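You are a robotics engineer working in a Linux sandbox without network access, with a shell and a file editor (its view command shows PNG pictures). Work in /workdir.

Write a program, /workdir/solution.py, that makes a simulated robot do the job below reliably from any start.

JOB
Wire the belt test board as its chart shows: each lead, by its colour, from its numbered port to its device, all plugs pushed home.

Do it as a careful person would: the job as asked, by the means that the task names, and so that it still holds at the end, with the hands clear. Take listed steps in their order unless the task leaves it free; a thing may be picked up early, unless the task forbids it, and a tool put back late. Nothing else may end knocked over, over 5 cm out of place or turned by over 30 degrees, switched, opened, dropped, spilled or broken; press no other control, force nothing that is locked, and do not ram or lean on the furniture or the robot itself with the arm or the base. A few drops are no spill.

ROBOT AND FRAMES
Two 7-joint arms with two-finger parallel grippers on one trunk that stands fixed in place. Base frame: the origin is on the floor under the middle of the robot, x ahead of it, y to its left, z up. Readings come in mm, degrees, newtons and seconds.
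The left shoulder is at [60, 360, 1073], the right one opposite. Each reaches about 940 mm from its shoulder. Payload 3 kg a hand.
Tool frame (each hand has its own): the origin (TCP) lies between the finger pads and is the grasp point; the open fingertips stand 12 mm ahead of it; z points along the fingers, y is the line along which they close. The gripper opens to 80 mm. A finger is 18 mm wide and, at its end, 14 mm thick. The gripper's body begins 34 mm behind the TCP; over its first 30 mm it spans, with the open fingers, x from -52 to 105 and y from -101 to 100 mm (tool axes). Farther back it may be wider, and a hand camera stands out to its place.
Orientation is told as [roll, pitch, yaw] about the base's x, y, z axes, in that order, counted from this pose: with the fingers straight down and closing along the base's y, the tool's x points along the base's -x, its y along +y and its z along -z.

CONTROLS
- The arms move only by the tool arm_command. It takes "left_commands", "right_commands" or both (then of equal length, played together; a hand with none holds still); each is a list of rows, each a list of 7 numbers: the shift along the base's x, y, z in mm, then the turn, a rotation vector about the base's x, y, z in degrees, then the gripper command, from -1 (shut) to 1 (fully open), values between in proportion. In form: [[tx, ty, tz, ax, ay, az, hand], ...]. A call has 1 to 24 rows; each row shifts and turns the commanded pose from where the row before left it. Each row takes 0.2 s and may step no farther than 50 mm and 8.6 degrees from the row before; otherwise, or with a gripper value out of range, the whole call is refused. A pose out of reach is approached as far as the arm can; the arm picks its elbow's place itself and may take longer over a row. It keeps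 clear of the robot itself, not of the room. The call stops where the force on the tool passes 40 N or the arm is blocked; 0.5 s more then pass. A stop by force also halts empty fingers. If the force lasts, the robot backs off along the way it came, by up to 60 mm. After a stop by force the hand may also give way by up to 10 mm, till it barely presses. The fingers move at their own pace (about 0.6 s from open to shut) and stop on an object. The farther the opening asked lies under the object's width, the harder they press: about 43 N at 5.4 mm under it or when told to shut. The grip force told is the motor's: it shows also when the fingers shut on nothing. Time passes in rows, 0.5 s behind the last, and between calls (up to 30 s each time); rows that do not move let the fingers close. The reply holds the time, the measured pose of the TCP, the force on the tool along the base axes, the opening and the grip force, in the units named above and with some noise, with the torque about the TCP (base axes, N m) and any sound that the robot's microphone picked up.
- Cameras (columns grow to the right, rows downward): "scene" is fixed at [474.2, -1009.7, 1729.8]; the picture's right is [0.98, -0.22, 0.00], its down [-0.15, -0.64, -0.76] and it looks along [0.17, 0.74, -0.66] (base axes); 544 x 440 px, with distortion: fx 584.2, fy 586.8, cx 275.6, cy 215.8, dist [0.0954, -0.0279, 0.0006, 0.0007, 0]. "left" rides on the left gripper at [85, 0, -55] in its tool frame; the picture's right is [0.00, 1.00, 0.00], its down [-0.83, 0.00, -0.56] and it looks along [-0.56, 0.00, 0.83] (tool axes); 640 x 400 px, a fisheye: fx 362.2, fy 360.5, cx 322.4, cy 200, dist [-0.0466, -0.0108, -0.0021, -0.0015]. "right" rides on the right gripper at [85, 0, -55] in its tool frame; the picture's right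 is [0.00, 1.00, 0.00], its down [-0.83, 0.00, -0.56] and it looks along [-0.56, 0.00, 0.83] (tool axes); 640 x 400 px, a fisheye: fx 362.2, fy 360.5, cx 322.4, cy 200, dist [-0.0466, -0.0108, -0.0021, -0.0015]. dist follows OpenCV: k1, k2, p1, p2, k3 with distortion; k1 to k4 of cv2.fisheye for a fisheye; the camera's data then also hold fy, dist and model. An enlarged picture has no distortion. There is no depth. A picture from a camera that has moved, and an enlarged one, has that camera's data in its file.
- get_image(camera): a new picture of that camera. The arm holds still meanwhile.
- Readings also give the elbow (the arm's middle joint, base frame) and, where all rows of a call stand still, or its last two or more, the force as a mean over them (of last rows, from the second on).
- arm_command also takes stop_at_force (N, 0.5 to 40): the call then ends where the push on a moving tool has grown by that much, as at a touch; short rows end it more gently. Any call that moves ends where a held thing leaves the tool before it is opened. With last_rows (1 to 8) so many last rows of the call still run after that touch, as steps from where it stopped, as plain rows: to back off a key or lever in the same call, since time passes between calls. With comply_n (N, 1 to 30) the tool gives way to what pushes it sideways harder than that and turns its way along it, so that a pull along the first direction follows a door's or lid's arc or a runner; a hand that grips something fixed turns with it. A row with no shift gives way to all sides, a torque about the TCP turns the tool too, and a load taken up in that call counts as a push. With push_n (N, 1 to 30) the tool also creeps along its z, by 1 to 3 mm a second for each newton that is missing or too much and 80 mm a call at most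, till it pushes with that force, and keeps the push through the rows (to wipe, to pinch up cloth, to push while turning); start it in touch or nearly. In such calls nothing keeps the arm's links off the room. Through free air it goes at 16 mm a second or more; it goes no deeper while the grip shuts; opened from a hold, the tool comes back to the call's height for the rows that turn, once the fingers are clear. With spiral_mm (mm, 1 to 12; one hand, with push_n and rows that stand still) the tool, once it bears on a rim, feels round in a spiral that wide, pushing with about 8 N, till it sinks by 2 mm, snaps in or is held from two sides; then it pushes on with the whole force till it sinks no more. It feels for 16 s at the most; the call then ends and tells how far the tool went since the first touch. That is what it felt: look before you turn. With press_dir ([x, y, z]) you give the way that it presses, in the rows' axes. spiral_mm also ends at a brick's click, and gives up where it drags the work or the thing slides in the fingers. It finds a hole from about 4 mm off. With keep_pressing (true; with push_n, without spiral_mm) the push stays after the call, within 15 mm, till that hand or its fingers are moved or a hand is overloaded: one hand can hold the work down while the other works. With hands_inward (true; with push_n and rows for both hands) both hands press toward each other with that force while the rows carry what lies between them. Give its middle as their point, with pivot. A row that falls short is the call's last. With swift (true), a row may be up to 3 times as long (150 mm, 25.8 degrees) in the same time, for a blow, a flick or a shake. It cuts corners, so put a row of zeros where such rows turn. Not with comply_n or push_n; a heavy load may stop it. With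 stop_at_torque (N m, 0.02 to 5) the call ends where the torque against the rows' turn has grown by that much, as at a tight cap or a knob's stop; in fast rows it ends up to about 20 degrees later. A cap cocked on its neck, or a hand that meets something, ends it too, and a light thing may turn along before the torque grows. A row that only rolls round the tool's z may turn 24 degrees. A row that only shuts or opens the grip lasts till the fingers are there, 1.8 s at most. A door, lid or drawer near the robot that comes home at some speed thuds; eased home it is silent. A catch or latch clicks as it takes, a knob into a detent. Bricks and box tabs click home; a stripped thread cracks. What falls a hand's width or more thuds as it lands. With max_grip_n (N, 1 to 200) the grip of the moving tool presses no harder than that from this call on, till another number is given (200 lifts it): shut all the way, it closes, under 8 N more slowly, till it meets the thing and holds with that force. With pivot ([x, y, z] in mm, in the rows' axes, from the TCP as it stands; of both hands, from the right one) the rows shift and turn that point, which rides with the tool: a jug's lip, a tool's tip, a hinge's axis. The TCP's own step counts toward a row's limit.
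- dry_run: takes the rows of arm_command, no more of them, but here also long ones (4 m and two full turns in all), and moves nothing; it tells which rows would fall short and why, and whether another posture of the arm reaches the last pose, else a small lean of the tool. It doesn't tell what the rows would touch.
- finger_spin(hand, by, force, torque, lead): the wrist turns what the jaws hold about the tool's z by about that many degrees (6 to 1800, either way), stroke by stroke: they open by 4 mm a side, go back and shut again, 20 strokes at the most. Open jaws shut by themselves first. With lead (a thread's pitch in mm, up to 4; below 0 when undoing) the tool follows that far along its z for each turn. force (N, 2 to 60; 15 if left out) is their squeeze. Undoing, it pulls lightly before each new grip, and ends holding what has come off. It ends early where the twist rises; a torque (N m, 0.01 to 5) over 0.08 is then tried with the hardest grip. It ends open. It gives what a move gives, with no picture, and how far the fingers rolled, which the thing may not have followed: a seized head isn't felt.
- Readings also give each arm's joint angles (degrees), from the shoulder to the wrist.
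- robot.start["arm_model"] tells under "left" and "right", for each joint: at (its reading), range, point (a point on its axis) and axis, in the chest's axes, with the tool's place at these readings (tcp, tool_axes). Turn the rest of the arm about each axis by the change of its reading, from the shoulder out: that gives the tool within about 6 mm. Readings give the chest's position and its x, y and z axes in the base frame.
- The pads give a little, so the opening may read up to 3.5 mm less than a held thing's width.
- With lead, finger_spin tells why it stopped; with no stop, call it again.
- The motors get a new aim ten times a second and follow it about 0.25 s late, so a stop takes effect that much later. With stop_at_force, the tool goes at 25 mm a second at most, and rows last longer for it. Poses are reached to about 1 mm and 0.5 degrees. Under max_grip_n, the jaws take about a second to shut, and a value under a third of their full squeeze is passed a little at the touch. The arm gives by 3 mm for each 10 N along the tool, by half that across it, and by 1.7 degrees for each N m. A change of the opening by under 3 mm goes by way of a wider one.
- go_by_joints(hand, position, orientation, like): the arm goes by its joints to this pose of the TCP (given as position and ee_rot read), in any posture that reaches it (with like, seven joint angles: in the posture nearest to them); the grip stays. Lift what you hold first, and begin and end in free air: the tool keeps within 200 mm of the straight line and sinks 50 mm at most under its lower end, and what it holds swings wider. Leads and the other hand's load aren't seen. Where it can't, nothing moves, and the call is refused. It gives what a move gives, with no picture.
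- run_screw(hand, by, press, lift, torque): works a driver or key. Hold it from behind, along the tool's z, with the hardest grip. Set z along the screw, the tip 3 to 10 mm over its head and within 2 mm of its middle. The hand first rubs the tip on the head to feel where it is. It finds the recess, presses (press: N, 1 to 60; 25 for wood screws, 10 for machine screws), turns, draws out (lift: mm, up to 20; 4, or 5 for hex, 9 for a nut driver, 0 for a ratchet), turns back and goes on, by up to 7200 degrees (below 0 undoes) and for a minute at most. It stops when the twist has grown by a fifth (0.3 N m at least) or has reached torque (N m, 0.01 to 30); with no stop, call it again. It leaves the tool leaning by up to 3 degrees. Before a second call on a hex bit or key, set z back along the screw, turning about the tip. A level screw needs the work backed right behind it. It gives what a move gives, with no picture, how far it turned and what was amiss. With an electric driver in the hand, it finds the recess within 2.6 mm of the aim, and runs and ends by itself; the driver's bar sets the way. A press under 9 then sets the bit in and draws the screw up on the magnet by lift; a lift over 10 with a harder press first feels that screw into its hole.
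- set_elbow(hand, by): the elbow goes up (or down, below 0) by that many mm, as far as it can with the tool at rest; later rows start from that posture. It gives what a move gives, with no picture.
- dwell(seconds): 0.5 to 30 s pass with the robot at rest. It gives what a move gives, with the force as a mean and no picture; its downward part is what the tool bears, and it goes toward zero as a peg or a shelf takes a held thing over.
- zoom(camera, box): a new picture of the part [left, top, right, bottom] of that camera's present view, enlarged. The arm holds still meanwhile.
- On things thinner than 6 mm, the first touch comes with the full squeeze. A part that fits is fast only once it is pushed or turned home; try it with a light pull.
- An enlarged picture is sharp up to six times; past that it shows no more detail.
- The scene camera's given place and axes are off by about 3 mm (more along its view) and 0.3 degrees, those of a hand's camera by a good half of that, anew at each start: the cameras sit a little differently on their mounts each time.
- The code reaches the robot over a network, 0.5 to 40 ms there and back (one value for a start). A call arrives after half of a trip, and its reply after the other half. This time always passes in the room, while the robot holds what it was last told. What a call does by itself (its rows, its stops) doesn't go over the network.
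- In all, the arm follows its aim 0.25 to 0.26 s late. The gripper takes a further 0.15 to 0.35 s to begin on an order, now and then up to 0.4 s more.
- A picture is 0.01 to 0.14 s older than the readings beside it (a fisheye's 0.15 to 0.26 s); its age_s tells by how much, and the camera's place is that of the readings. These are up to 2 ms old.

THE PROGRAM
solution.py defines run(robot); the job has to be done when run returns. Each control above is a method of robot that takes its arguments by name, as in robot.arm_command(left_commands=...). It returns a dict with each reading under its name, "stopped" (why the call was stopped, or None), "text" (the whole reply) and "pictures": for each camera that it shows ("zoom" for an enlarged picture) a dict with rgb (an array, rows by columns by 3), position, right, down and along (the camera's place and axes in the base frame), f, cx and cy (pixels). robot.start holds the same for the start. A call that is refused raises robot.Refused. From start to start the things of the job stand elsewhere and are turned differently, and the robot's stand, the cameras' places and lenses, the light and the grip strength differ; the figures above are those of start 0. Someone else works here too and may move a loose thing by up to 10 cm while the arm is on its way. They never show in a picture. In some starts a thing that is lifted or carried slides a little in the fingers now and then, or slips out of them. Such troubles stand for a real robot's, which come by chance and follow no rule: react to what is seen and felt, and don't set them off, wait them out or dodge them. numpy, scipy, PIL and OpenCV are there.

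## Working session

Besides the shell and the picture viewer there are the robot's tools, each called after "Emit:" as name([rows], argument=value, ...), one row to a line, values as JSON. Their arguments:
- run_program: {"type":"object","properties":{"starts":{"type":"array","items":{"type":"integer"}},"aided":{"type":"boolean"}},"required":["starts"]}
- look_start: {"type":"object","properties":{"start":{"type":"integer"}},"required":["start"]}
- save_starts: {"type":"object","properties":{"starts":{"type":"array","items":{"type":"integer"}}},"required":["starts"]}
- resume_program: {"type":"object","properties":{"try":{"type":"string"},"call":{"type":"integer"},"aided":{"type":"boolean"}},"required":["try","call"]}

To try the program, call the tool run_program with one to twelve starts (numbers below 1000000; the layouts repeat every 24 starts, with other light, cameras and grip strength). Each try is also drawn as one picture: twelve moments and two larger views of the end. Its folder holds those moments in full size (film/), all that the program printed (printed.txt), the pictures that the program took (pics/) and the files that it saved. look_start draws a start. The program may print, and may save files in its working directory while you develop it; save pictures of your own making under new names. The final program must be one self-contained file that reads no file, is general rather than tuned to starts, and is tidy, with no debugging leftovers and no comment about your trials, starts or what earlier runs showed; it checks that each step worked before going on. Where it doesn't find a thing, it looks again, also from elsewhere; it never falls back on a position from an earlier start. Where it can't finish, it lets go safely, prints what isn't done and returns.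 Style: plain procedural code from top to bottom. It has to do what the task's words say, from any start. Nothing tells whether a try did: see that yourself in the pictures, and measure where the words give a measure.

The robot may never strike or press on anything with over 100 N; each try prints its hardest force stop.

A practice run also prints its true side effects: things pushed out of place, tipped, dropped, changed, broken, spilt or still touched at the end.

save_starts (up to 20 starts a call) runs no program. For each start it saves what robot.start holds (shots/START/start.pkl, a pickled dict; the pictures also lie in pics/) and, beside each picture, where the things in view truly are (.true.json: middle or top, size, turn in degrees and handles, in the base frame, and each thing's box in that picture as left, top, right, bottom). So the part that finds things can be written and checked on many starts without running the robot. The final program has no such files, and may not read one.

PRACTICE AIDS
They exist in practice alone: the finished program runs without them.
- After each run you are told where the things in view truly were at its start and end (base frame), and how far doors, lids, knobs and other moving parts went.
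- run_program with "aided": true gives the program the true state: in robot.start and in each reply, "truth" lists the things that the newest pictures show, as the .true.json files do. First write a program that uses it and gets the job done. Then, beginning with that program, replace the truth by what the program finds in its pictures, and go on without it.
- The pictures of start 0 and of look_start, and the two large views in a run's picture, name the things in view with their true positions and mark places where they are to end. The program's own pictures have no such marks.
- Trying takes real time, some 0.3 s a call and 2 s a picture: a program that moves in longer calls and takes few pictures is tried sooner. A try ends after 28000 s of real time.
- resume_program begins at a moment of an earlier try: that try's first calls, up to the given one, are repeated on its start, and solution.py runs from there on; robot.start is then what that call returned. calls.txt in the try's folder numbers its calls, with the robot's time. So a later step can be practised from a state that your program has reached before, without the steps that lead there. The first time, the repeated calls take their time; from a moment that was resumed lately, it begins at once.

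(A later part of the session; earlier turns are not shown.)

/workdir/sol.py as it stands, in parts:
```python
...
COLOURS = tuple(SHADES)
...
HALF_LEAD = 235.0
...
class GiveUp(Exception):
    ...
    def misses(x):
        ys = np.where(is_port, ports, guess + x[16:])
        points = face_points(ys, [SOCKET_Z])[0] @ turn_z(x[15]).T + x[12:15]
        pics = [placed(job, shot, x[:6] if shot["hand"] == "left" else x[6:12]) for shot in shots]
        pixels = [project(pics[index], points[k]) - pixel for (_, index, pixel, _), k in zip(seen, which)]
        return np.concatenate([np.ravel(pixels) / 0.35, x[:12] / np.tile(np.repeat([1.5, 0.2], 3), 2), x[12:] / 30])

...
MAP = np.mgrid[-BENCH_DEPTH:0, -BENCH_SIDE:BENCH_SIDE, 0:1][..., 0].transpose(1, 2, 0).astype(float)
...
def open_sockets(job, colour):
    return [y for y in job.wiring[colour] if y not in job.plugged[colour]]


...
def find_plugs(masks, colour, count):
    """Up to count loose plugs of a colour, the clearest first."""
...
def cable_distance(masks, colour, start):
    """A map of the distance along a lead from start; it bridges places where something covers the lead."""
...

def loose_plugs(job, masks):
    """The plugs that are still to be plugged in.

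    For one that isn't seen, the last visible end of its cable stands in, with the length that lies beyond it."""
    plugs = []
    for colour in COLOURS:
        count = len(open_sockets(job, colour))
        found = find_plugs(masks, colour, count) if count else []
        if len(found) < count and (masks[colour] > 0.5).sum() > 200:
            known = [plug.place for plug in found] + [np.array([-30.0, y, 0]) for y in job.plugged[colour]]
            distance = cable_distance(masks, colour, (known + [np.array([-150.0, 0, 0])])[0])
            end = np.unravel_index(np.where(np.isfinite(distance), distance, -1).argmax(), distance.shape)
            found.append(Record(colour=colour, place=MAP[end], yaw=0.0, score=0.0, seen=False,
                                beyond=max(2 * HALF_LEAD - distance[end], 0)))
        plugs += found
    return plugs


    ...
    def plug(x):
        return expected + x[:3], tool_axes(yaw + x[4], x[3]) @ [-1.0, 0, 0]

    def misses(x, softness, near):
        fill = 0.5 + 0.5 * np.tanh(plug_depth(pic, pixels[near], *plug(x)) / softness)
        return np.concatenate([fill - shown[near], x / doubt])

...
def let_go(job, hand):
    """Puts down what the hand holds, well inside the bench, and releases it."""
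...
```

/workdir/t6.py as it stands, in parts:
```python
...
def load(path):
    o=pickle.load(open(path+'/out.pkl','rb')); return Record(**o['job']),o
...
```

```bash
    options = []
    for other, side in leads_in_way(job, masks, colour).items():
        errand = side and pull_errand(job, other, side)
        if errand and errand.limit >= loop_limit(job, colour, side):
            options += [(best_grasp(job, grasps(job, masks, plugs, plug), plug, errand),
                         4 * times_covered(masks[other]) - side * plug.place[1] / 100)
                        for plug in plugs if plug.colour == other and plug.seen]
    return cheapest(options)


def wiring_grasp(job, masks, plugs, colour):
    """The grasp that best brings one of this lead's plugs toward one of its sockets, or None."""
    own = [plug for plug in plugs if plug.colour == colour]
    options = []
    for plug in own:
        ways = grasps(job, masks, plugs, plug)
        for socket in open_sockets(job, colour):
            extra = sum(trailing_cost(masks, other, socket) for other in own if other is not plug)
            options.append((best_grasp(job, ways, plug, Record(socket=socket)), extra + 25 * (not plug.seen)))
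    return cheapest(options)


def next_grasp(job, masks, plugs):
    """The grasp to make now, or None if there is none."""
    colours = [colour for colour in COLOURS if any(plug.colour == colour for plug in plugs)]
    DEBUG("leads", {c[0]: round(float(lead_cost(job, masks, plugs, c)), 1) for c in colours})
    for colour in sorted(colours, key=lambda colour: lead_cost(job, masks, plugs, colour)):
        grasp = None if job.plugged[colour] else pull_grasp(job, masks, plugs, colour)
        grasp = grasp or wiring_grasp(job, masks, plugs, colour)
        if grasp:
            return grasp
    return None


def pull_target(masks, plugs, grasp):
    """Where to take a pinched cable so that its lead lies straight in a free lane at the side: place and yaw."""
    plug, side = grasp.plug, grasp.errand.side
    own = np.array([other.place for other in plugs if other.colour == plug.colour])
    others = all_but(masks, plug.colour) * (side * MAP[..., 1] > (side * own[:, 1]).min())
    lane = min(PULL_LANES, key=lambda x: others[np.abs(MAP[..., 0] - x) < 45].sum() / 8 + abs(x - own[:, 0].mean()))
    lag = np.clip(side * plug.place[1] - (side * own[:, 1]).min(), 0, 40)
    out = min(grasp.errand.limit + 25 + lag + grasp.back, HAND_ROOM[side] - 110)
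    x = lane + np.clip(plug.place[0] - own[:, 0].mean(), -25, 25)
    return np.array([x, side * out, grasp_height(grasp.lean)]), -90.0 * side


def relay_spot(job, masks, plugs, grasp):
    """Where to lay a plug down so that a hand can take it to its socket: its place and yaw, or None."""
    x, y, yaw = (grid.ravel() for grid in np.meshgrid(
        np.arange(-208.0, -111, 12), np.arange(-400.0, 401, 16), np.arange(-105.0, 106, 15)))
    spot = np.stack([x, y, np.full_like(x, grasp_height(LEAN))], -1)
    held = spot - grasp.back * heading(yaw)
    slack = np.array([8 + min(grasp.back, 160) / 5, 0, 0])
    good = within_reach(job, grasp.hand, held, yaw + grasp.flip, grasp.lean) & (held[:, 0] > 14 - BENCH_DEPTH)
    good &= np.any([serves(job, hand, grasp.errand.socket) & within_reach(job, hand, spot + slack, yaw - 25, LEAN)
                    & within_reach(job, hand, spot + slack, yaw + 25, LEAN) for hand in HANDS], 0)
    good[good] = is_clear(job, held[good], yaw[good] + grasp.flip, grasp.lean, np.full(good.sum(), 30.0))
    if not good.any():
        return None
    spot, yaw = spot[good], yaw[good]
    cost = np.abs(spot[:, 0] + 170) / 40
    for turn in (-20, 20):
        cost += 2.0 * ~is_clear(job, spot + slack, yaw + turn, LEAN, np.full(len(yaw), 30.0))

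    colour = grasp.plug.colour
    stays = np.minimum(cable_distance(masks, colour, grasp.plug.place) / 500, 1.0).astype(np.float32)
    clutter = clutter_map({**masks, colour: masks[colour] * stays}, [p for p in plugs if p is not grasp.plug])
    around = spread(spot, yaw, *patch([-18.0, 4.0], [-16.0, 0, 16]))
    cost += 45 * cv2.GaussianBlur(clutter, (0, 0), 10)[cell(around)].mean(1)

    bend = spot - HALF_LEAD * heading(yaw)
    cost += np.clip(np.abs(bend[:, 0] + 165) - 80, 0, None) / 30
    for socket in job.plugged[colour]:
        span = np.linalg.norm(bend[:, :2] - [-50.0, socket], axis=1)
        cost += np.clip(span - 190, 0, None) / 15 + np.clip(150 - span, 0, None) / 60
    if not job.plugged[colour]:
        cost += np.linalg.norm(bend - grasp.plug.place, axis=1) / 120
    for own, place in job.relays:
        cost += 2.0 * (np.linalg.norm(spot - place, axis=1) < 35) * (own == colour)
    return spot[cost.argmin()], yaw[cost.argmin()]


E
cat > src/f_handle.py <<'E'
# ---------------------------------------------------------------- handling

def travel(job, hand, place, yaw, lean, rest=0):
    """Takes the empty hand to a pose over the bench, rising first where it is low. Returns whether it got there."""
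    now, (now_yaw, now_lean, _) = pose(job, hand)
    waypoints = [(at_height(now, LOOK_Z), now_yaw, now_lean)] if now[2] < LOOK_Z - 5 else []
    if not move(job, hand, waypoints + [(place, yaw, lean)], rest=rest):
        return False
    return np.linalg.norm(pose(job, hand)[0] - place) < 10


def grip_width(job, hand, width):
    """Sets the opening that the next rows ask for."""
    job.grip[hand] = float(np.clip(width / 40.0 - 1.0, -1.0, 1.0))


def set_gap(job, hand, width):
    grip_width(job, hand, width)
    play(job, hand, [np.zeros(6)])


def look_closer(job, masks, plugs, grasp):
    """Plans the grasp anew from right above it. None if things are no longer as they were seen."""
    hand, plug = grasp.hand, grasp.plug
    grip_width(job, hand, grasp.width)
    if not travel(job, hand, at_height(grasp.place, LOOK_Z), grasp.yaw, grasp.lean, rest=2):
        return None
    offset = (MAP - grasp.place) @ turn_z(grasp.yaw)
    paint(job, masks, hand, look(job, hand), (np.abs(offset[..., 0] - 10) < 80) & (np.abs(offset[..., 1]) < 110))
    plugs[:] = loose_plugs(job, masks)
    same = [p for p in plugs if p.colour == plug.colour and np.linalg.norm(p.place - plug.place) < 40]
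    if not same:
        return None
    plug = min(same, key=lambda p: np.linalg.norm(p.place - plug.place))
    ways = grasps(job, masks, plugs, plug)
    for way in ways:
        way.cost += NO_WAY * (np.linalg.norm(way.place - grasp.place, axis=1) > 45)
    closer = best_grasp(job, ways, plug, grasp.errand, [hand])
    return closer if closer.cost < grasp.cost + 6 else None


def lower(job, hand, height):
    """Lowers the hand, slowly at the end, till it touches or is a little under that height. Returns what is left."""
    drop = pose(job, hand)[0][2] - height - 3.0
    count = int(max(1, np.ceil(drop / 3.0)))
    play(job, hand, [[0, 0, -drop / count, 0, 0, 0]] * count + [[0, 0, -1.0, 0, 0, 0]] * 6, stop_at_force=4.0)
    return pose(job, hand)[0][2] - height


def take(job, grasp):
    """Goes down on the grasp and shuts the fingers. Returns whether they hold what was meant."""
    hand = grasp.hand
    over = grasp.place + [0, 0, 20]
    grip_width(job, hand, grasp.width)
    if not (move(job, hand, [(at_height(over, LOOK_Z), grasp.yaw, grasp.lean)])
            and move(job, hand, [(over, grasp.yaw, grasp.lean)], step=25.0)
            and trim(job, hand, over, grasp.yaw, grasp.lean, within=0.8)):
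        return False
    short = lower(job, hand, grasp.place[2])
    DEBUG("lowered", round(short, 1), force(job, hand).round(1))
    if short > (7.0 if grasp.on_body else 3.5):
        return False
    play(job, hand, [[0, 0, 0.4 + 0.25 * max(force(job, hand)[2], 0), 0, 0, 0]])
    set_gap(job, hand, 0)
    DEBUG("shut", gap(job, hand), job.reading[hand + "_grip_force"], pose(job, hand)[0].round(1))
    return 11.5 < gap(job, hand) < 16 if grasp.on_body else 0.8 < gap(job, hand) < 16


def haul(job, hand, waypoints, step=25.0):
    """Takes what the hand holds through waypoints. Returns whether it came along freely."""
    held = gap(job, hand)
    arrived = move(job, hand, waypoints, step=step)
    DEBUG("carry", arrived, job.reading["stopped"], gap(job, hand), force(job, hand).round(1))
    return arrived and gap(job, hand) > max(0.5 * held, 0.8) and np.linalg.norm(force(job, hand)) < 8


def carry(job, hand, place, yaw, lean):
    """Lifts what the hand holds and takes it along the board to a pose. It turns late, so that the lead trails."""
    now, (now_yaw, now_lean, _) = pose(job, hand)
    run = place[1] - now[1]
    late = yaw + np.sign(run) * np.clip(np.sign(run) * (now_yaw - yaw), 0, 70)
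    first = np.array([np.clip(now[0], -180, -140), now[1] + np.clip(run / 3, -60, 60), place[2]])
    last = np.array([min(place[0], -110), place[1] - np.clip(run / 3, -50, 50), place[2]])
    return (haul(job, hand, [(now + [0, 0, 45], now_yaw, now_lean), (first, (3 * now_yaw + late) / 4, now_lean)])
            and haul(job, hand, [(last, late, lean), (place, yaw, lean)]))


def release(job, hand):
    """Opens the fingers a little and rises."""
    if job.grip[hand] < -0.95:
        set_gap(job, hand, gap(job, hand) + 12)
    place, (yaw, lean, _) = pose(job, hand)
    if place[2] < LOOK_Z:
        move(job, hand, [(place + [0, 0, 12], yaw, lean), (at_height(place, LOOK_Z), yaw, lean)], step=25.0)


def let_go(job, hand):
    """Puts down what the hand holds, well inside the bench, and releases it."""
    place, (yaw, lean, _) = pose(job, hand)
    if job.grip[hand] < -0.95 and gap(job, hand) > 0.8 and place[2] > 30:
        spot = np.array([np.clip(place[0], -215, -125 if place[2] > 45 else -60), place[1], place[2]])
        move(job, hand, [(spot, yaw, lean), (at_height(spot, min(place[2], 38)), yaw, lean)], step=20.0)
        lower(job, hand, grasp_height(lean) + 4)
    release(job, hand)


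def pull_aside(job, masks, plugs, grasp):
    """Drags the lead by the held cable into a lane at the side of the bench."""
    hand = grasp.hand
    place, yaw = pull_target(masks, plugs, grasp)
    facing = grasp.yaw + wrap(yaw + grasp.flip - grasp.yaw)
    job.pulls[grasp.plug.colour] += 1
    lifted = at_height(pose(job, hand)[0], 38)
    haul(job, hand, [(lifted, grasp.yaw, grasp.lean), (at_height(place, 38), facing, grasp.lean)], step=18.0)
    let_go(job, hand)


def relay(job, masks, plugs, grasp):
    """Lays the held plug, or the plug at the end of the held cable, where a hand can take it to its socket."""
    hand, target = grasp.hand, relay_spot(job, masks, plugs, grasp)
    DEBUG("spot", target and (target[0].round(), target[1]))
    if target:
        spot, yaw = target
        job.relays.append((grasp.plug.colour, spot))
        hanging = 0.0 if grasp.on_body else grasp.back
        held = at_height(spot - grasp.back * heading(yaw), grasp_height(grasp.lean))
        facing = wound_yaw(job, hand, held, yaw + grasp.flip)
        over = held + 0.8 * max(hanging - 30, 0) * heading(yaw)
        if carry(job, hand, at_height(over, max(CARRY_Z, hanging + 55)), facing, grasp.lean):
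            haul(job, hand, [(at_height(over, max(hanging + 15, 60)), facing, grasp.lean),
                             (held + [0, 0, 20], facing, grasp.lean)], step=18.0)
    let_go(job, hand)


def push(job, hand, **options):
    """Pushes toward the board with the set force. Returns whether a plug was heard to snap in."""
    play(job, hand, [np.zeros(6)] * 3, push_n=PUSH_FORCE, press_dir=turn_z(job.board_yaw)[:, 0].tolist(), **options)
    return "snap" in job.reading["text"] or "click" in job.reading["text"]


def push_home(job, hand, mouth, lean):
    """Pushes the held plug into a socket; with the hand at mouth, its tip is at the hole. Returns whether it is home."""
    before = mouth - [5.0, 0, 0]
    if not (move(job, hand, [(at_height(before - [4.0, 0, 0], CARRY_Z - 8), 0.0, lean), (before, 0.0, lean)], step=12.0)
            and trim(job, hand, before, 0.0, lean)):
        return False
    snapped = push(job, hand, spiral_mm=4.0)
    DEBUG("push", (pose(job, hand)[0] - mouth).round(1), force(job, hand).round(1), job.reading["stopped"], snapped)
    return snapped and (pose(job, hand)[0] - mouth)[0] > PIN_LENGTH - 3


def plug_in(job, grasp):
    """Takes the held plug to its socket and pushes it home. Returns whether it is home."""
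    hand, socket = grasp.hand, np.array([0.0, grasp.errand.socket, SOCKET_Z])
    ready = np.array([-68.0, socket[1], CARRY_Z])
    if not carry(job, hand, ready, 0.0, LEAN):
        return False
    leans = np.array([lean for lean in LEAN + np.arange(-13.0, 15) if serves(job, hand, socket[1], lean)])
    for _ in range(3):
        held = move(job, hand, [(ready, 0.0, LEAN)], step=20.0, rest=SETTLE) and held_plug(job, hand, grasp.plug.colour)
        if not held:
            break
        place, angles = pose(job, hand)
        middle, axis = held
        level = angles[1] - np.degrees(np.arcsin(axis[2]))
        lean = leans[np.abs(leans - level).argmin()]
        reach = tool_axes(0.0, lean) @ tool_axes(*angles).T @ (middle + PLUG_TIP * axis - place)
        if abs(lean - level) > 7 or reach[0] < PIN_LENGTH + 12:
            break
        if push_home(job, hand, socket - reach, lean):
            return True
        place, (yaw, lean, _) = pose(job, hand)
        drawn = np.array([-reach[0] - 8, place[1], place[2]])
        move(job, hand, [(drawn, yaw, lean), (at_height(drawn, CARRY_Z - 8), yaw, lean)], step=5.0)
    return False


def push_again(job, socket, short):
    """Takes a plug that stands short of home in its socket and pushes it in."""
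    hand = server(job, socket)
    place = np.array([SEATED_X + GRIP_AT - short, socket, SOCKET_Z + grasp_height(LEAN) - PLUG_RADIUS])
    grip_width(job, hand, 2 * PLUG_RADIUS + 11)
    if (travel(job, hand, at_height(place, LOOK_Z), 0.0, LEAN, rest=3)
            and move(job, hand, [(place + [0, 0, 22], 0.0, LEAN)], step=20.0)
            and trim(job, hand, place + [0, 0, 22], 0.0, LEAN)
            and move(job, hand, [(place, 0.0, LEAN)], step=3.0, stop_at_force=4.0)):
        set_gap(job, hand, 0)
        push(job, hand, spiral_mm=1.0)
        DEBUG("again", (pose(job, hand)[0] - place).round(1), force(job, hand).round(1), job.reading["stopped"])
    release(job, hand)


E
cat > src/g_run.py <<'E'
# ---------------------------------------------------------------- the job

def handle(job, masks, plugs, planned):
    """Makes a planned grasp and does its errand."""
    park(job, OTHER[planned.hand])
    grasp = look_closer(job, masks, plugs, planned)
    DEBUG("closer", plan=(job, masks, plugs, grasp))
    if grasp is None or not take(job, grasp):
        job.misses.append(grasp or planned)
        release(job, planned.hand)
    elif grasp.errand.socket is None:
        pull_aside(job, masks, plugs, grasp)
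    elif grasp.direct and plug_in(job, grasp):
        job.plugged[grasp.plug.colour].append(grasp.errand.socket)
        release(job, grasp.hand)
    elif gap(job, grasp.hand) > 0.8:
        relay(job, masks, plugs, grasp)
    else:
        release(job, grasp.hand)


def all_home(job):
    """Looks closely at each plug and pushes in any that stands out. Returns whether all were home."""
    home = True
    for colour, socket in seated_plugs(job):
        short = short_of_home(job, colour, socket)
        if short is None:
            job.plugged[colour].remove(socket)
        elif short > HOME_WITHIN:
            push_again(job, socket, short)
        home &= short is not None and short <= HOME_WITHIN
    return home


def wire(job):
    """Handles one plug after another till all are home."""
    hand, shift = "right", 0.0
    for _ in range(MOST_TURNS):
        if not any(open_sockets(job, colour) for colour in COLOURS):
            if all_home(job):
                return
            continue
        masks = survey(job, hand, shift)
        plugs = loose_plugs(job, masks)
        grasp = next_grasp(job, masks, plugs)
        DEBUG("plan", plan=(job, masks, plugs, grasp))
        if grasp is None:
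            shift = 70.0 if shift <= 0 else -70.0
        else:
            hand, shift = grasp.hand, 0.0
            handle(job, masks, plugs, grasp)
    raise GiveUp("not all plugs could be brought home")


def run(robot):
    job = new_job(robot)
    try:
        park(job, "right")
        locate_board(job)
        study_board(job)
        wire(job)
        print("All leads are wired as the chart shows, and all plugs were seen to be home.")
    except (GiveUp, robot.Refused) as trouble:
        print("Stopped:", trouble)
        for colour in COLOURS:
            if len(job.plugged[colour]) < 2:
                print(f"Not done: {2 - len(job.plugged[colour])} of the {colour} lead's plugs.")
    for hand in HANDS:
        let_go(job, hand)
        park(job, hand)
    DEBUG("end", job.reading["t"])
E
python3 - <<'E'
s=open('/workdir/src/a_base.py').read()
s=s.replace('''def turn_z(yaw):''','''def at_height(place, z):
    return np.array([place[0], place[1], z], float)


def turn_z(yaw):''')
open('/workdir/src/a_base.py','w').write(s)
s=open('/workdir/src/b_board.py').read()
s=s.replace('''        above = np.array([place[0], place[1], max(place[2], rest[2] - 110)])
        move(job, hand, [(above, yaw, lean), (rest, 0.0, 0.0)])''','''        move(job, hand, [(at_height(place, max(place[2], rest[2] - 110)), yaw, lean), (rest, 0.0, 0.0)])''')
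open('/workdir/src/b_board.py','w').write(s)
E
cat > dbg.py <<'E'
"""Development only: logging and plan pictures."""
import numpy as np, cv2, pickle, time, sys
N=[0]; T0=time.time(); TRUTH={}; K=[0]; SEAT=[]
COL={'orange':(0,120,255),'yellow':(0,255,255),'green':(0,220,0),'blue':(255,110,0),'purple':(255,0,190)}
class Spy:
    def __init__(s,r): s._r=r; s.start=r.start; s.Refused=r.Refused; s.n=0
    def __getattr__(s,name):
        f=getattr(s._r,name)
        def g(**kw):
            out=f(**kw); s.n+=1
            if name in('get_image','zoom') and out.get('truth'):
                t=out['truth']; t=t.get('things',t) if isinstance(t,dict) else t
                if isinstance(t,dict): t=[x for v in t.values() for x in (v.get('things',[]) if isinstance(v,dict) else v)]
                for x in t:
                    if 'plug' in x['name'] and x['centre'][2]>780 and x['centre'][0]>755: TRUTH[(x['name'].split()[0],round(x['centre'][1]/20))]=(N[0],x['centre'],x['tilt'])
            return out
        return g
def px(p): return (int(round((600-p[1]))),int(round((30-p[0]))))
def draw(job,masks,plugs,g,spot=None):
    import sol as S
    im=np.zeros((300,1200,3),np.float32)
    for c,m in masks.items(): im[31:31+m.shape[0]]+=m[::-1,::-1,None]*np.array(COL[c])*(.8 if len(job.plugged[c])<2 else .45)
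    im=im.clip(0,255).astype(np.uint8)
    cv2.line(im,(0,30),(1200,30),(90,90,90)); cv2.line(im,(0,287),(1200,287),(60,60,60))
    for s in job.sockets: cv2.circle(im,px((0,s.y)),4,(150,150,150))
    for c,ys in job.plugged.items():
        for y in ys: cv2.rectangle(im,px((0,y+7)),px((-36,y-7)),COL[c],2)
    for p in plugs:
        if p.seen: cv2.line(im,px(p.place),px(p.place+25*S.heading(p.yaw)),(255,255,255),2)
        else: cv2.circle(im,px(p.place),8,(255,255,255))
        cv2.putText(im,'%d'%(p.score*100),px(p.place+[8,-8,0]),0,.33,(200,200,200))
    t='none'
    if g is not None:
        for sd in (1,-1):
            q=S.spread(g.place,g.yaw,np.array([-9,9,9,-9.]),sd*(g.width/2+np.array([0,0,15.5,15.5])))
            cv2.polylines(im,[np.array([px(a) for a in q])],True,(0,0,255),1)
        q=S.spread(g.place,g.yaw,np.array([-13,13,13,-13.]),np.array([-105,-105,105,105.]))
        cv2.polylines(im,[np.array([px(a) for a in q])],True,(0,0,130),1)
        e=g.errand
        t='%s %s>%s %s c%.1f yaw %d l%d f%d w%d b%d at %d,%d'%(g.hand[0].upper(),g.plug.colour,'pull' if e.socket is None else round(e.socket),'direct' if g.direct else 'relay',g.cost,g.yaw,g.lean,g.flip,g.width,g.back,g.place[0],g.place[1])
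    if spot:
        cv2.arrowedLine(im,px(spot[0]-30*S.heading(spot[1])),px(spot[0]+25*S.heading(spot[1])),(255,255,0),1); t+=' spot %d,%d,%d'%(spot[0][0],spot[0][1],spot[1])
    cv2.putText(im,'%d %s'%(N[0],t),(5,16),0,.6,(255,255,255))
    return im,t
def DEBUG(*a,plan=None,held=None,truth=None):
    a=list(a)
    if truth:
        job,c,y=truth; yy=job.origin[1]+y
        hit=[v for (cc,_),v in TRUTH.items() if cc==c and abs(v[1][1]-yy)<12]
        hit=max(hit,key=lambda v:v[0]) if hit else None
        if a[0]=='seated':
            if a[3]>.8 and (not hit or hit[1][0]==770 and hit[0]==N[0]): return
        a+=['true',hit]
    if plan:
        job,masks,plugs,g=plan
        if a[0]=='plan': N[0]+=1
        im,t=draw(job,masks,plugs,g); cv2.imwrite('%s%02d.png'%(a[0],N[0]),im)
        pickle.dump(({k:v for k,v in vars(job).items() if k not in('robot',)}|{'reading':{k:v for k,v in job.reading.items() if k!='pictures'}},{c:(m*255).astype(np.uint8) for c,m in masks.items()}),open('%s%02d.pkl'%(a[0],N[0]),'wb'))
        a+=[N[0],'t=%.0f'%job.reading['t'],'real %.0f'%(time.time()-T0),'n%d'%getattr(job.robot,'n',0),t]
    if held:
        pic,pixels,depth=held; im=pic.rgb[...,::-1].copy(); K[0]+=1
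        for p in pixels[np.abs(depth)<.25]: cv2.circle(im,(int(p[0]),int(p[1])),1,(255,255,255),-1)
        cv2.imwrite('fit%02d_%02d.png'%(N[0],K[0]),im[::-1,::-1][:,100:540])
    with open('log.txt','a') as f: print(*a,file=f)
    if a[0]=='end': print(*a,'turns',N[0])
E
cat > mk.sh <<'E'
#!/bin/bash
# mk.sh [resume.pkl [step]]
cd /workdir; ./build.sh; (echo "import sys; sys.path.insert(0,'/workdir')"; cat sol.py; cat <<EOF


import dbg, pickle
_run = run
RESUME = "$1"
def run(robot):
    robot = dbg.Spy(robot)
    if not RESUME:
        return _run(robot)
    job = new_job(robot)
    state = pickle.load(open('/workdir/' + RESUME, 'rb'))[0]
    state.pop('reading', None)
    vars(job).update(state)
    ${2:-pass}
    try:
        wire(job)
    except GiveUp as e:
        print(e)
    for hand in HANDS:
        let_go(job, hand); park(job, hand)
    DEBUG("end", job.reading["t"])
EOF
) > solution.py
E
./mk.sh; cat t6.py | head -20
cat > t7.py <<'E'
from t6 import *
import time,dbg,os
os.chdir('v')
ims=[]
for n in (0,7,13,18):
    job,o=load(f'../runs/013_start{n}')
    job.plugged={c:[] for c in COLOURS}; job.misses=[]; job.relays=[]; job.pulls={c:0 for c in COLOURS}
    y=MAP[...,1]; masks={c:np.zeros(y.shape,np.float32) for c in COLOURS}
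    t=time.time()
    for k,s in enumerate(o['top']):
        p=placed(job,s,job.mount[s['hand']]); paint(job,masks,s['hand'],p,SIDE[s['hand']]*y>145 if k else np.abs(y)<=145)
    t1=time.time(); plugs=loose_plugs(job,masks); t2=time.time()
    g=next_grasp(job,masks,plugs); t3=time.time()
    sp=relay_spot(job,masks,plugs,g) if g.errand.socket is not None else pull_target(masks,plugs,g)
    print(np.round([t1-t,t2-t1,t3-t2,time.time()-t3],2),{c[0]:(round(float(lead_cost(job,masks,plugs,c)),1),times_covered(masks[c]),leads_in_way(job,masks,c)) for c in COLOURS})
    ims.append(dbg.draw(job,masks,plugs,g,sp)[0])
    for c in COLOURS:
        g=wiring_grasp(job,masks,plugs,c); t=time.time(); sp=relay_spot(job,masks,plugs,g); print('  ',dbg.draw(job,masks,plugs,g,sp)[1],round(time.time()-t,2))
cv2.imwrite('a.png',np.vstack(ims))
E
python3 t7.py
```

```text
import pickle,numpy as np,cv2
from sol import *
from dev import save
def load(path):
    o=pickle.load(open(path+'/out.pkl','rb')); return Record(**o['job']),o
if __name__=='__main__':
    ims=[]
    xs=np.arange(20.,-300,-1); ys=np.arange(640.,-640,-1)
    y,x=np.meshgrid(ys,xs); G=np.stack([x,y,0*x+6],-1)
    for n in (0,7,13,18):
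        job,o=load(f'runs/013_start{n}')
        pics=[placed(job,s,job.mount[s['hand']]) for s in o['top']]
        near=np.argmin([abs(y-p.position[1]) for p in pics],0)
        rgb=np.zeros(x.shape+(3,),np.uint8); M=np.zeros(x.shape+(3,))
        for k,(p,s) in enumerate(zip(pics,o['top'])):
            px=project(p,G); rgb[near==k]=sample(p.rgb,px)[near==k]
            for (c,m),col in zip(hue_masks(p,job.white[s['hand']]).items(),[(255,120,0),(255,255,0),(0,255,0),(0,100,255),(200,0,255)]):
                M+=(sample(m,px)*(near==k))[...,None]*col
        ims+= [rgb,M.clip(0,255).astype(np.uint8)]
    save('v/a.png',np.vstack(ims[:6]))
[0.55 1.71 0.64 0.  ] {'o': (34.5, 0, {'green': -1, 'blue': -1, 'purple': 0}), 'y': (36.5, 0, {'green': -1, 'blue': -1, 'purple': 0}), 'g': (89.2, 1, {'orange': 1, 'yellow': 1, 'purple': 0}), 'b': (36.4, 0, {'orange': 1, 'yellow': 1, 'purple': 0}), 'p': (7.8, 1, {'green': -1, 'blue': -1})}
   L orange>0 direct c0.0 yaw -103 l10 f0 w23 b7 at -197,248 spot -172,128,-75 0.23
   L yellow>84 direct c1.6 yaw -62 l10 f0 w42 b7 at -104,213 spot -172,-128,-105 0.2
   L green>42 direct c0.3 yaw 52 l10 f0 w28 b7 at -214,-182 spot -124,64,60 0.19
   R blue>-42 direct c0.0 yaw 63 l10 f0 w23 b7 at -104,-200 spot -172,144,105 0.2
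   R purple>-255 direct c0.0 yaw -61 l10 f0 w23 b7 at -182,-47 spot -172,176,90 0.2
[0.47 1.38 0.92 0.01] {'o': (39.5, 1, {'green': -1, 'blue': -1, 'purple': 0}), 'y': (36.6, 0, {'orange': 1, 'green': -1, 'purple': 0}), 'g': (95.5, 4, {'orange': 1, 'yellow': 1, 'purple': 0}), 'b': (36.5, 0, {'orange': 1, 'yellow': 1, 'purple': 0}), 'p': (8.1, 1, {'green': -1, 'blue': -1})}
   R orange>-345 direct c1.6 yaw -59 l10 f0 w42 b7 at -103,128 spot -172,192,105 0.21
   L yellow>-175 relay c7.4 yaw -58 l10 f0 w19 b47 at -102,242 spot -172,192,75 0.16
   R green>42 direct c0.0 yaw 97 l10 f0 w23 b7 at -148,-207 spot -172,144,90 0.23
   R blue>-42 direct c1.3 yaw 43 l10 f0 w36 b7 at -97,-233 spot -160,112,105 0.21
   R purple>-255 direct c0.0 yaw -68 l10 f0 w23 b7 at -171,-99 spot -172,144,90 0.21
[0.35 1.61 0.91 0.01] {'o': (37.6, 1, {'green': -1, 'blue': -1, 'purple': 0}), 'y': (32.4, 0, {'green': -1, 'purple': 0}), 'g': (89.3, 1, {'orange': 1, 'yellow': 1, 'purple': 0}), 'b': (36.3, 0, {'orange': 1, 'yellow': 1, 'purple': 0}), 'p': (6.0, 0, {'green': -1, 'blue': -1})}
   L orange>0 direct c0.0 yaw -72 l10 f0 w23 b7 at -148,263 spot -172,32,-90 0.21
   L yellow>-175 relay c8.8 yaw -86 l10 f0 w30 b65 at -110,219 spot -136,-80,-60 0.24
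   L green>42 direct c0.3 yaw 61 l10 f0 w28 b7 at -207,-181 spot -148,64,60 0.28
   R blue>-42 direct c0.9 yaw 91 l10 f0 w39 b7 at -114,-231 spot -172,32,105 0.25
   R purple>-255 direct c2.8 yaw -74 l10 f0 w49 b7 at -117,8 spot -172,112,105 0.33
[0.43 1.31 0.78 0.01] {'o': (34.4, 0, {'green': -1, 'blue': -1, 'purple': 0}), 'y': (32.3, 0, {'blue': -1, 'purple': 0}), 'g': (88.7, 0, {'orange': 1, 'yellow': 1, 'purple': 0}), 'b': (35.4, 1, {'yellow': 1, 'purple': 0}), 'p': (4.2, 0, {'green': -1, 'blue': -1})}
   L orange>0 direct c0.0 yaw -97 l10 f0 w23 b7 at -201,274 spot -172,80,-75 0.3
   L yellow>84 direct c0.0 yaw -87 l10 f0 w23 b7 at -110,240 spot -172,80,-105 0.23
   R green>335 relay c9.0 yaw 74 l10 f0 w14 b134 at -68,-424 spot -172,144,75 0.15
   L blue>210 direct c0.6 yaw 67 l10 f0 w34 b7 at -109,-181 spot -172,-272,-105 0.2
   L purple>-84 direct c0.3 yaw -110 l10 f0 w28 b7 at -166,-68 spot -172,-288,-90 0.21
```

View /workdir/v/a.png

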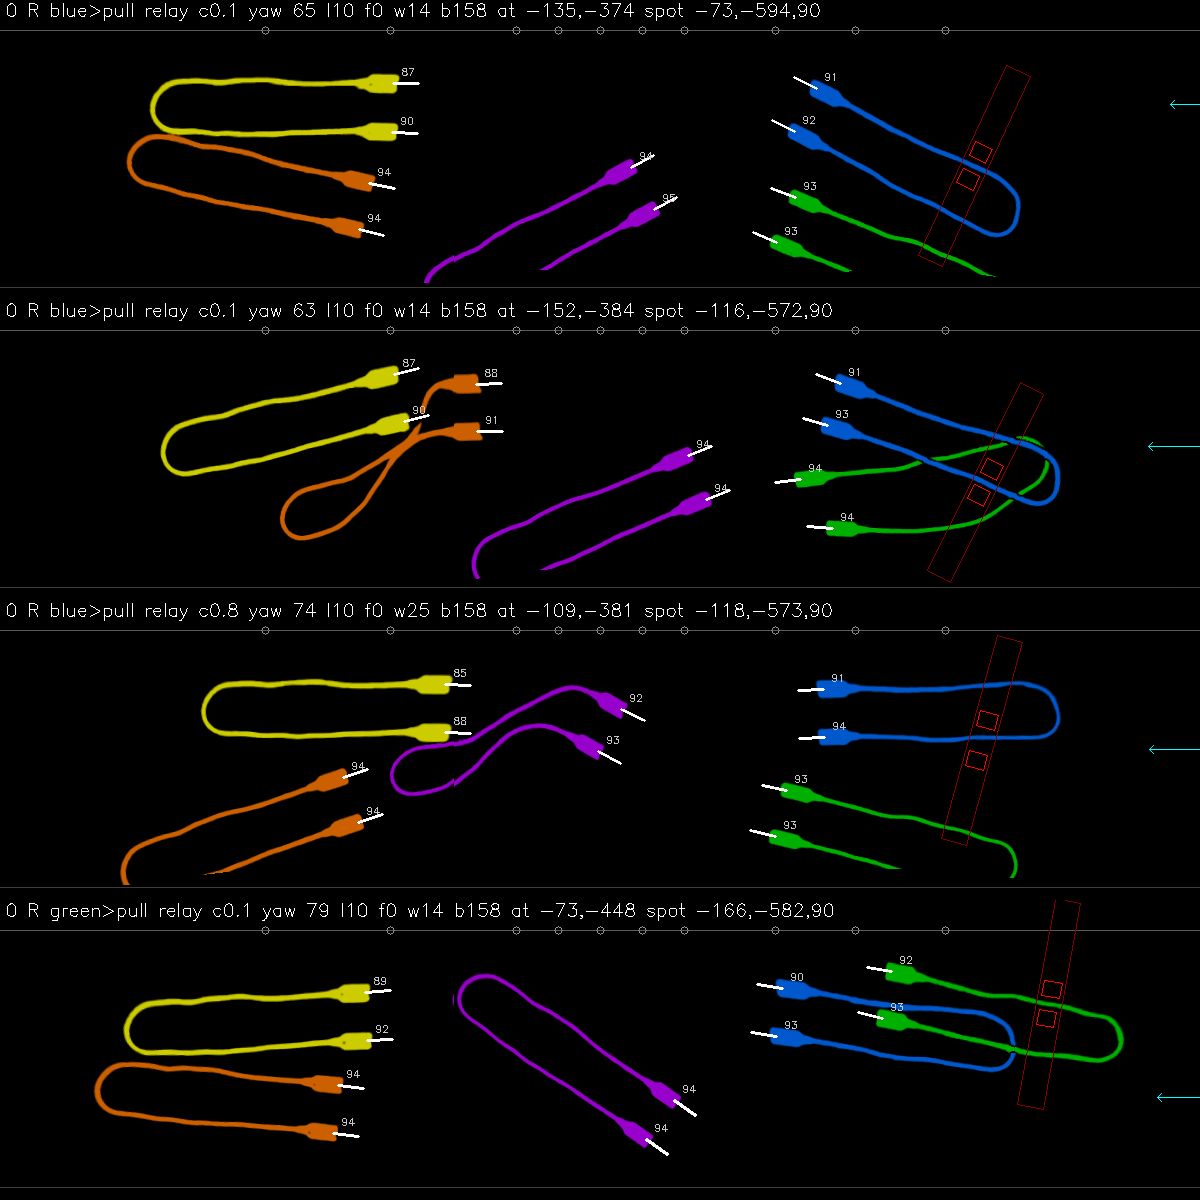

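```bash
cd /workdir && grep -n "truth" m*.py t*.py | head; python3 - <<'E'
import pickle,glob
for f in sorted(glob.glob('/workdir/runs/*/log.pkl'))[-3:]:
    L=pickle.load(open(f,'rb'))
    for tag,r,last in L[:1]:
        t=r.get('truth'); print(f,type(t),str(t)[:300])
E
python3 - <<'E'
s=open('/workdir/src/d_survey.py').read()
s=s.replace('''def loose_plugs(job, masks):
    """The plugs that are still to be plugged in.

    For one that isn't seen, the last visible end of its cable stands in, with the length that lies beyond it."""
    plugs = []
    for colour in COLOURS:
        count = len(open_sockets(job, colour))
        found = find_plugs(masks, colour, count) if count else []
        if len(found) < count and (masks[colour] > 0.5).sum() > 200:
            known = [plug.place for plug in found] + [np.array([-30.0, y, 0]) for y in job.plugged[colour]]
            distance = cable_distance(masks, colour, (known + [np.array([-150.0, 0, 0])])[0])
            end = np.unravel_index(np.where(np.isfinite(distance), distance, -1).argmax(), distance.shape)
            found.append(Record(colour=colour, place=MAP[end], yaw=0.0, score=0.0, seen=False,
                                beyond=max(2 * HALF_LEAD - distance[end], 0)))
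        plugs += found
    return plugs
''','''def loose_plugs(job, masks, colour):
    """A lead's plugs that are still to be plugged in.

    For one that isn't seen, the last visible end of its cable stands in, with the length that lies beyond it."""
    count = len(open_sockets(job, colour))
    plugs = find_plugs(masks, colour, count) if count else []
    if len(plugs) < count and (masks[colour] > 0.5).sum() > 200:
        known = [plug.place for plug in plugs] + [np.array([-30.0, y, 0]) for y in job.plugged[colour]]
        distance = cable_distance(masks, colour, (known + [np.array([-150.0, 0, 0])])[0])
        end = np.unravel_index(np.where(np.isfinite(distance), distance, -1).argmax(), distance.shape)
        plugs.append(Record(colour=colour, place=MAP[end], yaw=0.0, score=0.0, seen=False,
                            beyond=max(2 * HALF_LEAD - distance[end], 0)))
    return plugs
''')
open('/workdir/src/d_survey.py','w').write(s)
s=open('/workdir/src/f_handle.py').read()
s=s.replace('''    plugs[:] = loose_plugs(job, masks)
''','''    plugs[:] = [p for p in plugs if p.colour != plug.colour] + loose_plugs(job, masks, plug.colour)
''')
s=s.replace('''                             (held + [0, 0, 20], facing, grasp.lean)], step=18.0)
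    let_go(job, hand)
''','''                             (held + [0, 0, 20], facing, grasp.lean)], step=18.0)
    else:
        job.misses.append(grasp)
    let_go(job, hand)
''')
open('/workdir/src/f_handle.py','w').write(s)
s=open('/workdir/src/g_run.py').read()
s=s.replace('''plugs = loose_plugs(job, masks)''','''plugs = [plug for colour in COLOURS for plug in loose_plugs(job, masks, colour)]''')
open('/workdir/src/g_run.py','w').write(s)
s=open('/workdir/src/e_plan.py').read()
s=s.replace('''    cost = np.abs(spot[:, 0] + 170) / 40
''','''    cost = np.abs(spot[:, 0] + 170) / 40 + np.abs(spot[:, 1] - grasp.errand.socket) / 300
''')
open('/workdir/src/e_plan.py','w').write(s)
E
sed -i 's/plugs=loose_plugs(job,masks)/plugs=[p for c in COLOURS for p in loose_plugs(job,masks,c)]/' t7.py; ./mk.sh; python3 t7.py | head -6; python3 -m pyflakes sol.py 2>&1 | head
```

```text
/workdir/runs/007_start0/log.pkl <class 'list'> [{'name': 'yellow lead', 'centre': [632.0, 186.0, 757.0], 'corners': [[619.0, 255.0, 747.0], [549.0, 192.0, 748.0], [724.0, 85.0, 791.0], [731.0, 218.0, 747.0]], 'top_z': 791.0}, {'name': 'yellow plug', 'centre': [757.0, 85.0, 791.0], 'size': [15.0, 15.0, 51.0], 'yaw': 94.0, 'tilt': 90, 'foot_top_z'
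/workdir/runs/008_start0/log.pkl <class 'list'> [{'name': 'yellow lead', 'centre': [614.0, 104.0, 843.0], 'corners': [[729.0, 181.0, 747.0], [555.0, 68.0, 820.0], [556.0, 66.0, 832.0], [729.0, 181.0, 747.0]], 'top_z': 997.0}, {'name': 'yellow plug', 'centre': [683.0, 86.0, 997.0], 'size': [15.0, 15.0, 51.0], 'yaw': 95.0, 'tilt': 90, 'foot_top_z':
/workdir/runs/010_start0/log.pkl <class 'list'> [{'name': 'yellow lead', 'centre': [710.0, 349.0, 743.0], 'corners': [[729.0, 439.0, 742.0], [694.0, 443.0, 742.0], [684.0, 242.0, 747.0], [732.0, 241.0, 747.0]], 'top_z': 747.0}, {'name': 'yellow plug', 'centre': [683.0, 208.0, 747.0], 'size': [15.0, 15.0, 51.0], 'yaw': -1.0, 'tilt': 90, 'foot_top_
[0.51 1.24 0.56 0.  ] {'o': (34.5, 0, {'green': -1, 'blue': -1, 'purple': 0}), 'y': (36.5, 0, {'green': -1, 'blue': -1, 'purple': 0}), 'g': (89.2, 1, {'orange': 1, 'yellow': 1, 'purple': 0}), 'b': (36.4, 0, {'orange': 1, 'yellow': 1, 'purple': 0}), 'p': (7.8, 1, {'green': -1, 'blue': -1})}
   L orange>0 direct c0.0 yaw -103 l10 f0 w23 b7 at -197,248 spot -148,80,-75 0.19
   L yellow>84 direct c1.6 yaw -62 l10 f0 w42 b7 at -104,213 spot -160,96,-105 0.18
   L green>42 direct c0.3 yaw 52 l10 f0 w28 b7 at -214,-182 spot -124,64,60 0.18
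   R blue>-42 direct c0.0 yaw 63 l10 f0 w23 b7 at -104,-200 spot -160,112,105 0.18
   R purple>-255 direct c0.0 yaw -61 l10 f0 w23 b7 at -182,-47 spot -172,160,90 0.18
python3.13: No module named pyflakes
```

Emit:
run_program(starts=[0,7,13,18], aided=true)

```text
start 0: the program ran to its end; ended at 992 s after 658 calls; force stops 0; side effects: wi green lead a on the floor; wi green lead b on the floor; wi orange lead a on the floor; wi orange lead b on the floor; wi blue lead a on the floor; wi blue lead b on the floor; picture: runs/015_start0/film.png
truly, at the start (base frame, mm): yellow lead middle [710.0, 349.0, 743.0]; yellow plug middle [683.0, 208.0, 747.0], turned -1.0 degrees; yellow plug middle [731.0, 207.0, 747.0], turned 178.0 degrees; green lead middle [543.0, -318.0, 741.0]; green plug middle [573.0, -178.0, 747.0], turned -23.0 degrees; green plug middle [617.0, -196.0, 747.0], turned -23.0 degrees; orange lead middle [641.0, 374.0, 743.0]; orange plug middle [586.0, 242.0, 747.0], turned -12.0 degrees; orange plug middle [632.0, 231.0, 747.0], turned 167.0 degrees; blue lead middle [641.0, -333.0, 743.0]; blue plug middle [683.0, -196.0, 747.0], turned 153.0 degrees; blue plug middle [725.0, -217.0, 747.0], turned 152.0 degrees; purple lead middle [561.0, 84.0, 743.0]; purple plug middle [605.0, -53.0, 747.0], turned -152.0 degrees; purple plug middle [647.0, -30.0, 747.0], turned -152.0 degrees
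truly, at the end (base frame, mm): yellow lead middle [659.0, -47.0, 777.0]; yellow plug middle [770.0, -175.0, 792.0], turned 93.0 degrees; yellow plug middle [770.0, 84.0, 791.0], turned 89.0 degrees; green lead middle [461.0, -374.0, 7.0]; green plug middle [577.0, -387.0, 8.0], turned 25.0 degrees; green plug middle [544.0, -533.0, 8.0], turned -138.0 degrees; orange lead middle [561.0, 212.0, 10.0]; orange plug middle [498.0, 248.0, 8.0], turned 104.0 degrees; orange plug middle [407.0, 287.0, 10.0], turned -125.0 degrees; blue lead middle [510.0, -175.0, 4.0]; blue plug middle [351.0, -136.0, 8.0], turned -108.0 degrees; blue plug middle [480.0, -31.0, 8.0], turned -148.0 degrees; purple lead middle [637.0, -169.0, 767.0]; purple plug middle [770.0, -255.0, 792.0], turned -93.0 degrees; purple plug middle [770.0, -84.0, 792.0], turned 88.0 degrees
solution.py:653: RuntimeWarning: Mean of empty slice.
  DEBUG("fit", x.round(2), round(inside.mean(), 2), round(outside.mean(), 2), held=(pic, pixels, depth))
  ret = ret.dtype.type(ret / rcount)
Stopped: not all plugs could be brought home
Not done: 2 of the orange lead's plugs.
Not done: 2 of the green lead's plugs.
Not done: 2 of the blue lead's plugs.
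end 992.0 turns 45

start 7: the program ran to its end; ended at 1267 s after 802 calls; force stops 0; side effects: wi blue lead a on the floor; wi blue lead b on the floor; picture: runs/015_start7/film.png
truly, at the start (base frame, mm): yellow lead middle [684.0, 291.0, 743.0]; yellow plug middle [692.0, 148.0, 748.0], turned 53.0 degrees; yellow plug middle [738.0, 158.0, 747.0], turned -168.0 degrees; green lead middle [631.0, -405.0, 743.0]; green plug middle [586.0, -282.0, 747.0], turned -3.0 degrees; green plug middle [635.0, -251.0, 747.0], turned 8.0 degrees; orange lead middle [642.0, 183.0, 743.0]; orange plug middle [683.0, 70.0, 747.0], turned 2.0 degrees; orange plug middle [731.0, 72.0, 747.0], turned -178.0 degrees; blue lead middle [663.0, -418.0, 746.0]; blue plug middle [688.0, -278.0, 748.0], turned 166.0 degrees; blue plug middle [731.0, -292.0, 747.0], turned -19.0 degrees; purple lead middle [582.0, -15.0, 743.0]; purple plug middle [614.0, -155.0, 747.0], turned 23.0 degrees; purple plug middle [658.0, -136.0, 747.0], turned -158.0 degrees
truly, at the end (base frame, mm): yellow lead middle [664.0, -94.0, 776.0]; yellow plug middle [770.0, 34.0, 792.0], turned -95.0 degrees; yellow plug middle [770.0, -225.0, 792.0], turned 91.0 degrees; green lead middle [654.0, 142.0, 769.0]; green plug middle [770.0, 285.0, 792.0], turned -89.0 degrees; green plug middle [770.0, -7.0, 792.0], turned 86.0 degrees; orange lead middle [679.0, -232.0, 767.0]; orange plug middle [770.0, -395.0, 792.0], turned -104.0 degrees; orange plug middle [770.0, -50.0, 792.0], turned -84.0 degrees; blue lead middle [376.0, 417.0, 8.0]; blue plug middle [420.0, 412.0, 8.0], turned 173.0 degrees; blue plug middle [487.0, 332.0, 8.0], turned -158.0 degrees; purple lead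 middle [722.0, -186.0, 771.0]; purple plug middle [770.0, -134.0, 792.0], turned -88.0 degrees; purple plug middle [767.0, -304.0, 792.0], turned -90.0 degrees
solution.py:653: RuntimeWarning: Mean of empty slice.
  DEBUG("fit", x.round(2), round(inside.mean(), 2), round(outside.mean(), 2), held=(pic, pixels, depth))
  ret = ret.dtype.type(ret / rcount)
Stopped: not all plugs could be brought home
Not done: 2 of the blue lead's plugs.
end 1266.7 turns 45

start 13: the program ran to its end; ended at 946 s after 635 calls; force stops 1, the hardest at 40 N; side effects: wi green lead a on the floor; wi green lead b on the floor; picture: runs/015_start13/film.png
truly, at the start (base frame, mm): yellow lead middle [708.0, 298.0, 743.0]; yellow plug middle [682.0, 157.0, 747.0], turned -1.0 degrees; yellow plug middle [729.0, 156.0, 747.0], turned 179.0 degrees; green lead middle [567.0, -320.0, 743.0]; green plug middle [578.0, -177.0, 747.0], turned -12.0 degrees; green plug middle [624.0, -188.0, 747.0], turned -13.0 degrees; orange lead middle [570.0, 384.0, 743.0]; orange plug middle [592.0, 243.0, 747.0], turned 20.0 degrees; orange plug middle [637.0, 258.0, 747.0], turned -162.0 degrees; blue lead middle [704.0, -365.0, 743.0]; blue plug middle [677.0, -225.0, 747.0], turned -179.0 degrees; blue plug middle [725.0, -223.0, 747.0], turned -180.0 degrees; purple lead middle [675.0, 114.0, 743.0]; purple plug middle [662.0, 0.0, 747.0], turned -29.0 degrees; purple plug middle [704.0, -23.0, 747.0], turned 150.0 degrees
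truly, at the end (base frame, mm): yellow lead middle [649.0, -50.0, 767.0]; yellow plug middle [770.0, -175.0, 792.0], turned 91.0 degrees; yellow plug middle [770.0, 84.0, 792.0], turned 87.0 degrees; green lead middle [605.0, 249.0, 5.0]; green plug middle [458.0, 305.0, 8.0], turned 87.0 degrees; green plug middle [473.0, 175.0, 8.0], turned 89.0 degrees; orange lead middle [680.0, -173.0, 776.0]; orange plug middle [770.0, 0.0, 792.0], turned -91.0 degrees; orange plug middle [770.0, -345.0, 792.0], turned 91.0 degrees; blue lead middle [708.0, 94.0, 775.0]; blue plug middle [771.0, 210.0, 792.0], turned 90.0 degrees; blue plug middle [770.0, -42.0, 792.0], turned 90.0 degrees; purple lead middle [647.0, -196.0, 765.0]; purple plug middle [770.0, -255.0, 792.0], turned 91.0 degrees; purple plug middle [770.0, -84.0, 792.0], turned 99.0 degrees
Stopped: not all plugs could be brought home
Not done: 2 of the green lead's plugs.
end 946.1 turns 45

start 18: the program ran to its end; ended at 938 s after 594 calls; force stops 0; side effects: none; picture: runs/015_start18/film.png
truly, at the start (base frame, mm): yellow lead middle [692.0, 475.0, 743.0]; yellow plug middle [674.0, 333.0, 747.0], turned 3.0 degrees; yellow plug middle [721.0, 335.0, 747.0], turned -178.0 degrees; green lead middle [692.0, -325.0, 744.0]; green plug middle [696.0, -182.0, 747.0], turned 169.0 degrees; green plug middle [743.0, -191.0, 747.0], turned 169.0 degrees; orange lead middle [620.0, 504.0, 743.0]; orange plug middle [582.0, 366.0, 747.0], turned -5.0 degrees; orange plug middle [629.0, 361.0, 747.0], turned 174.0 degrees; blue lead middle [684.0, -221.0, 743.0]; blue plug middle [679.0, -78.0, 747.0], turned 172.0 degrees; blue plug middle [727.0, -84.0, 747.0], turned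 171.0 degrees; purple lead middle [676.0, 155.0, 743.0]; purple plug middle [575.0, 53.0, 747.0], turned -35.0 degrees; purple plug middle [614.0, 25.0, 747.0], turned 144.0 degrees
truly, at the end (base frame, mm): yellow lead middle [658.0, 57.0, 769.0]; yellow plug middle [770.0, -75.0, 792.0], turned 85.0 degrees; yellow plug middle [770.0, 184.0, 792.0], turned 90.0 degrees; green lead middle [652.0, 285.0, 787.0]; green plug middle [770.0, 142.0, 793.0], turned 93.0 degrees; green plug middle [770.0, 435.0, 792.0], turned -90.0 degrees; orange lead middle [682.0, -73.0, 776.0]; orange plug middle [770.0, 100.0, 792.0], turned -93.0 degrees; orange plug middle [770.0, -245.0, 792.0], turned 91.0 degrees; blue lead middle [648.0, 178.0, 768.0]; blue plug middle [770.0, 310.0, 792.0], turned -91.0 degrees; blue plug middle [770.0, 58.0, 792.0], turned -92.0 degrees; purple lead middle [639.0, -57.0, 763.0]; purple plug middle [770.0, -154.0, 792.0], turned -97.0 degrees; purple plug middle [770.0, 16.0, 792.0], turned -94.0 degrees
All leads are wired as the chart shows, and all plugs were seen to be home.
end 938.2 turns 23
```

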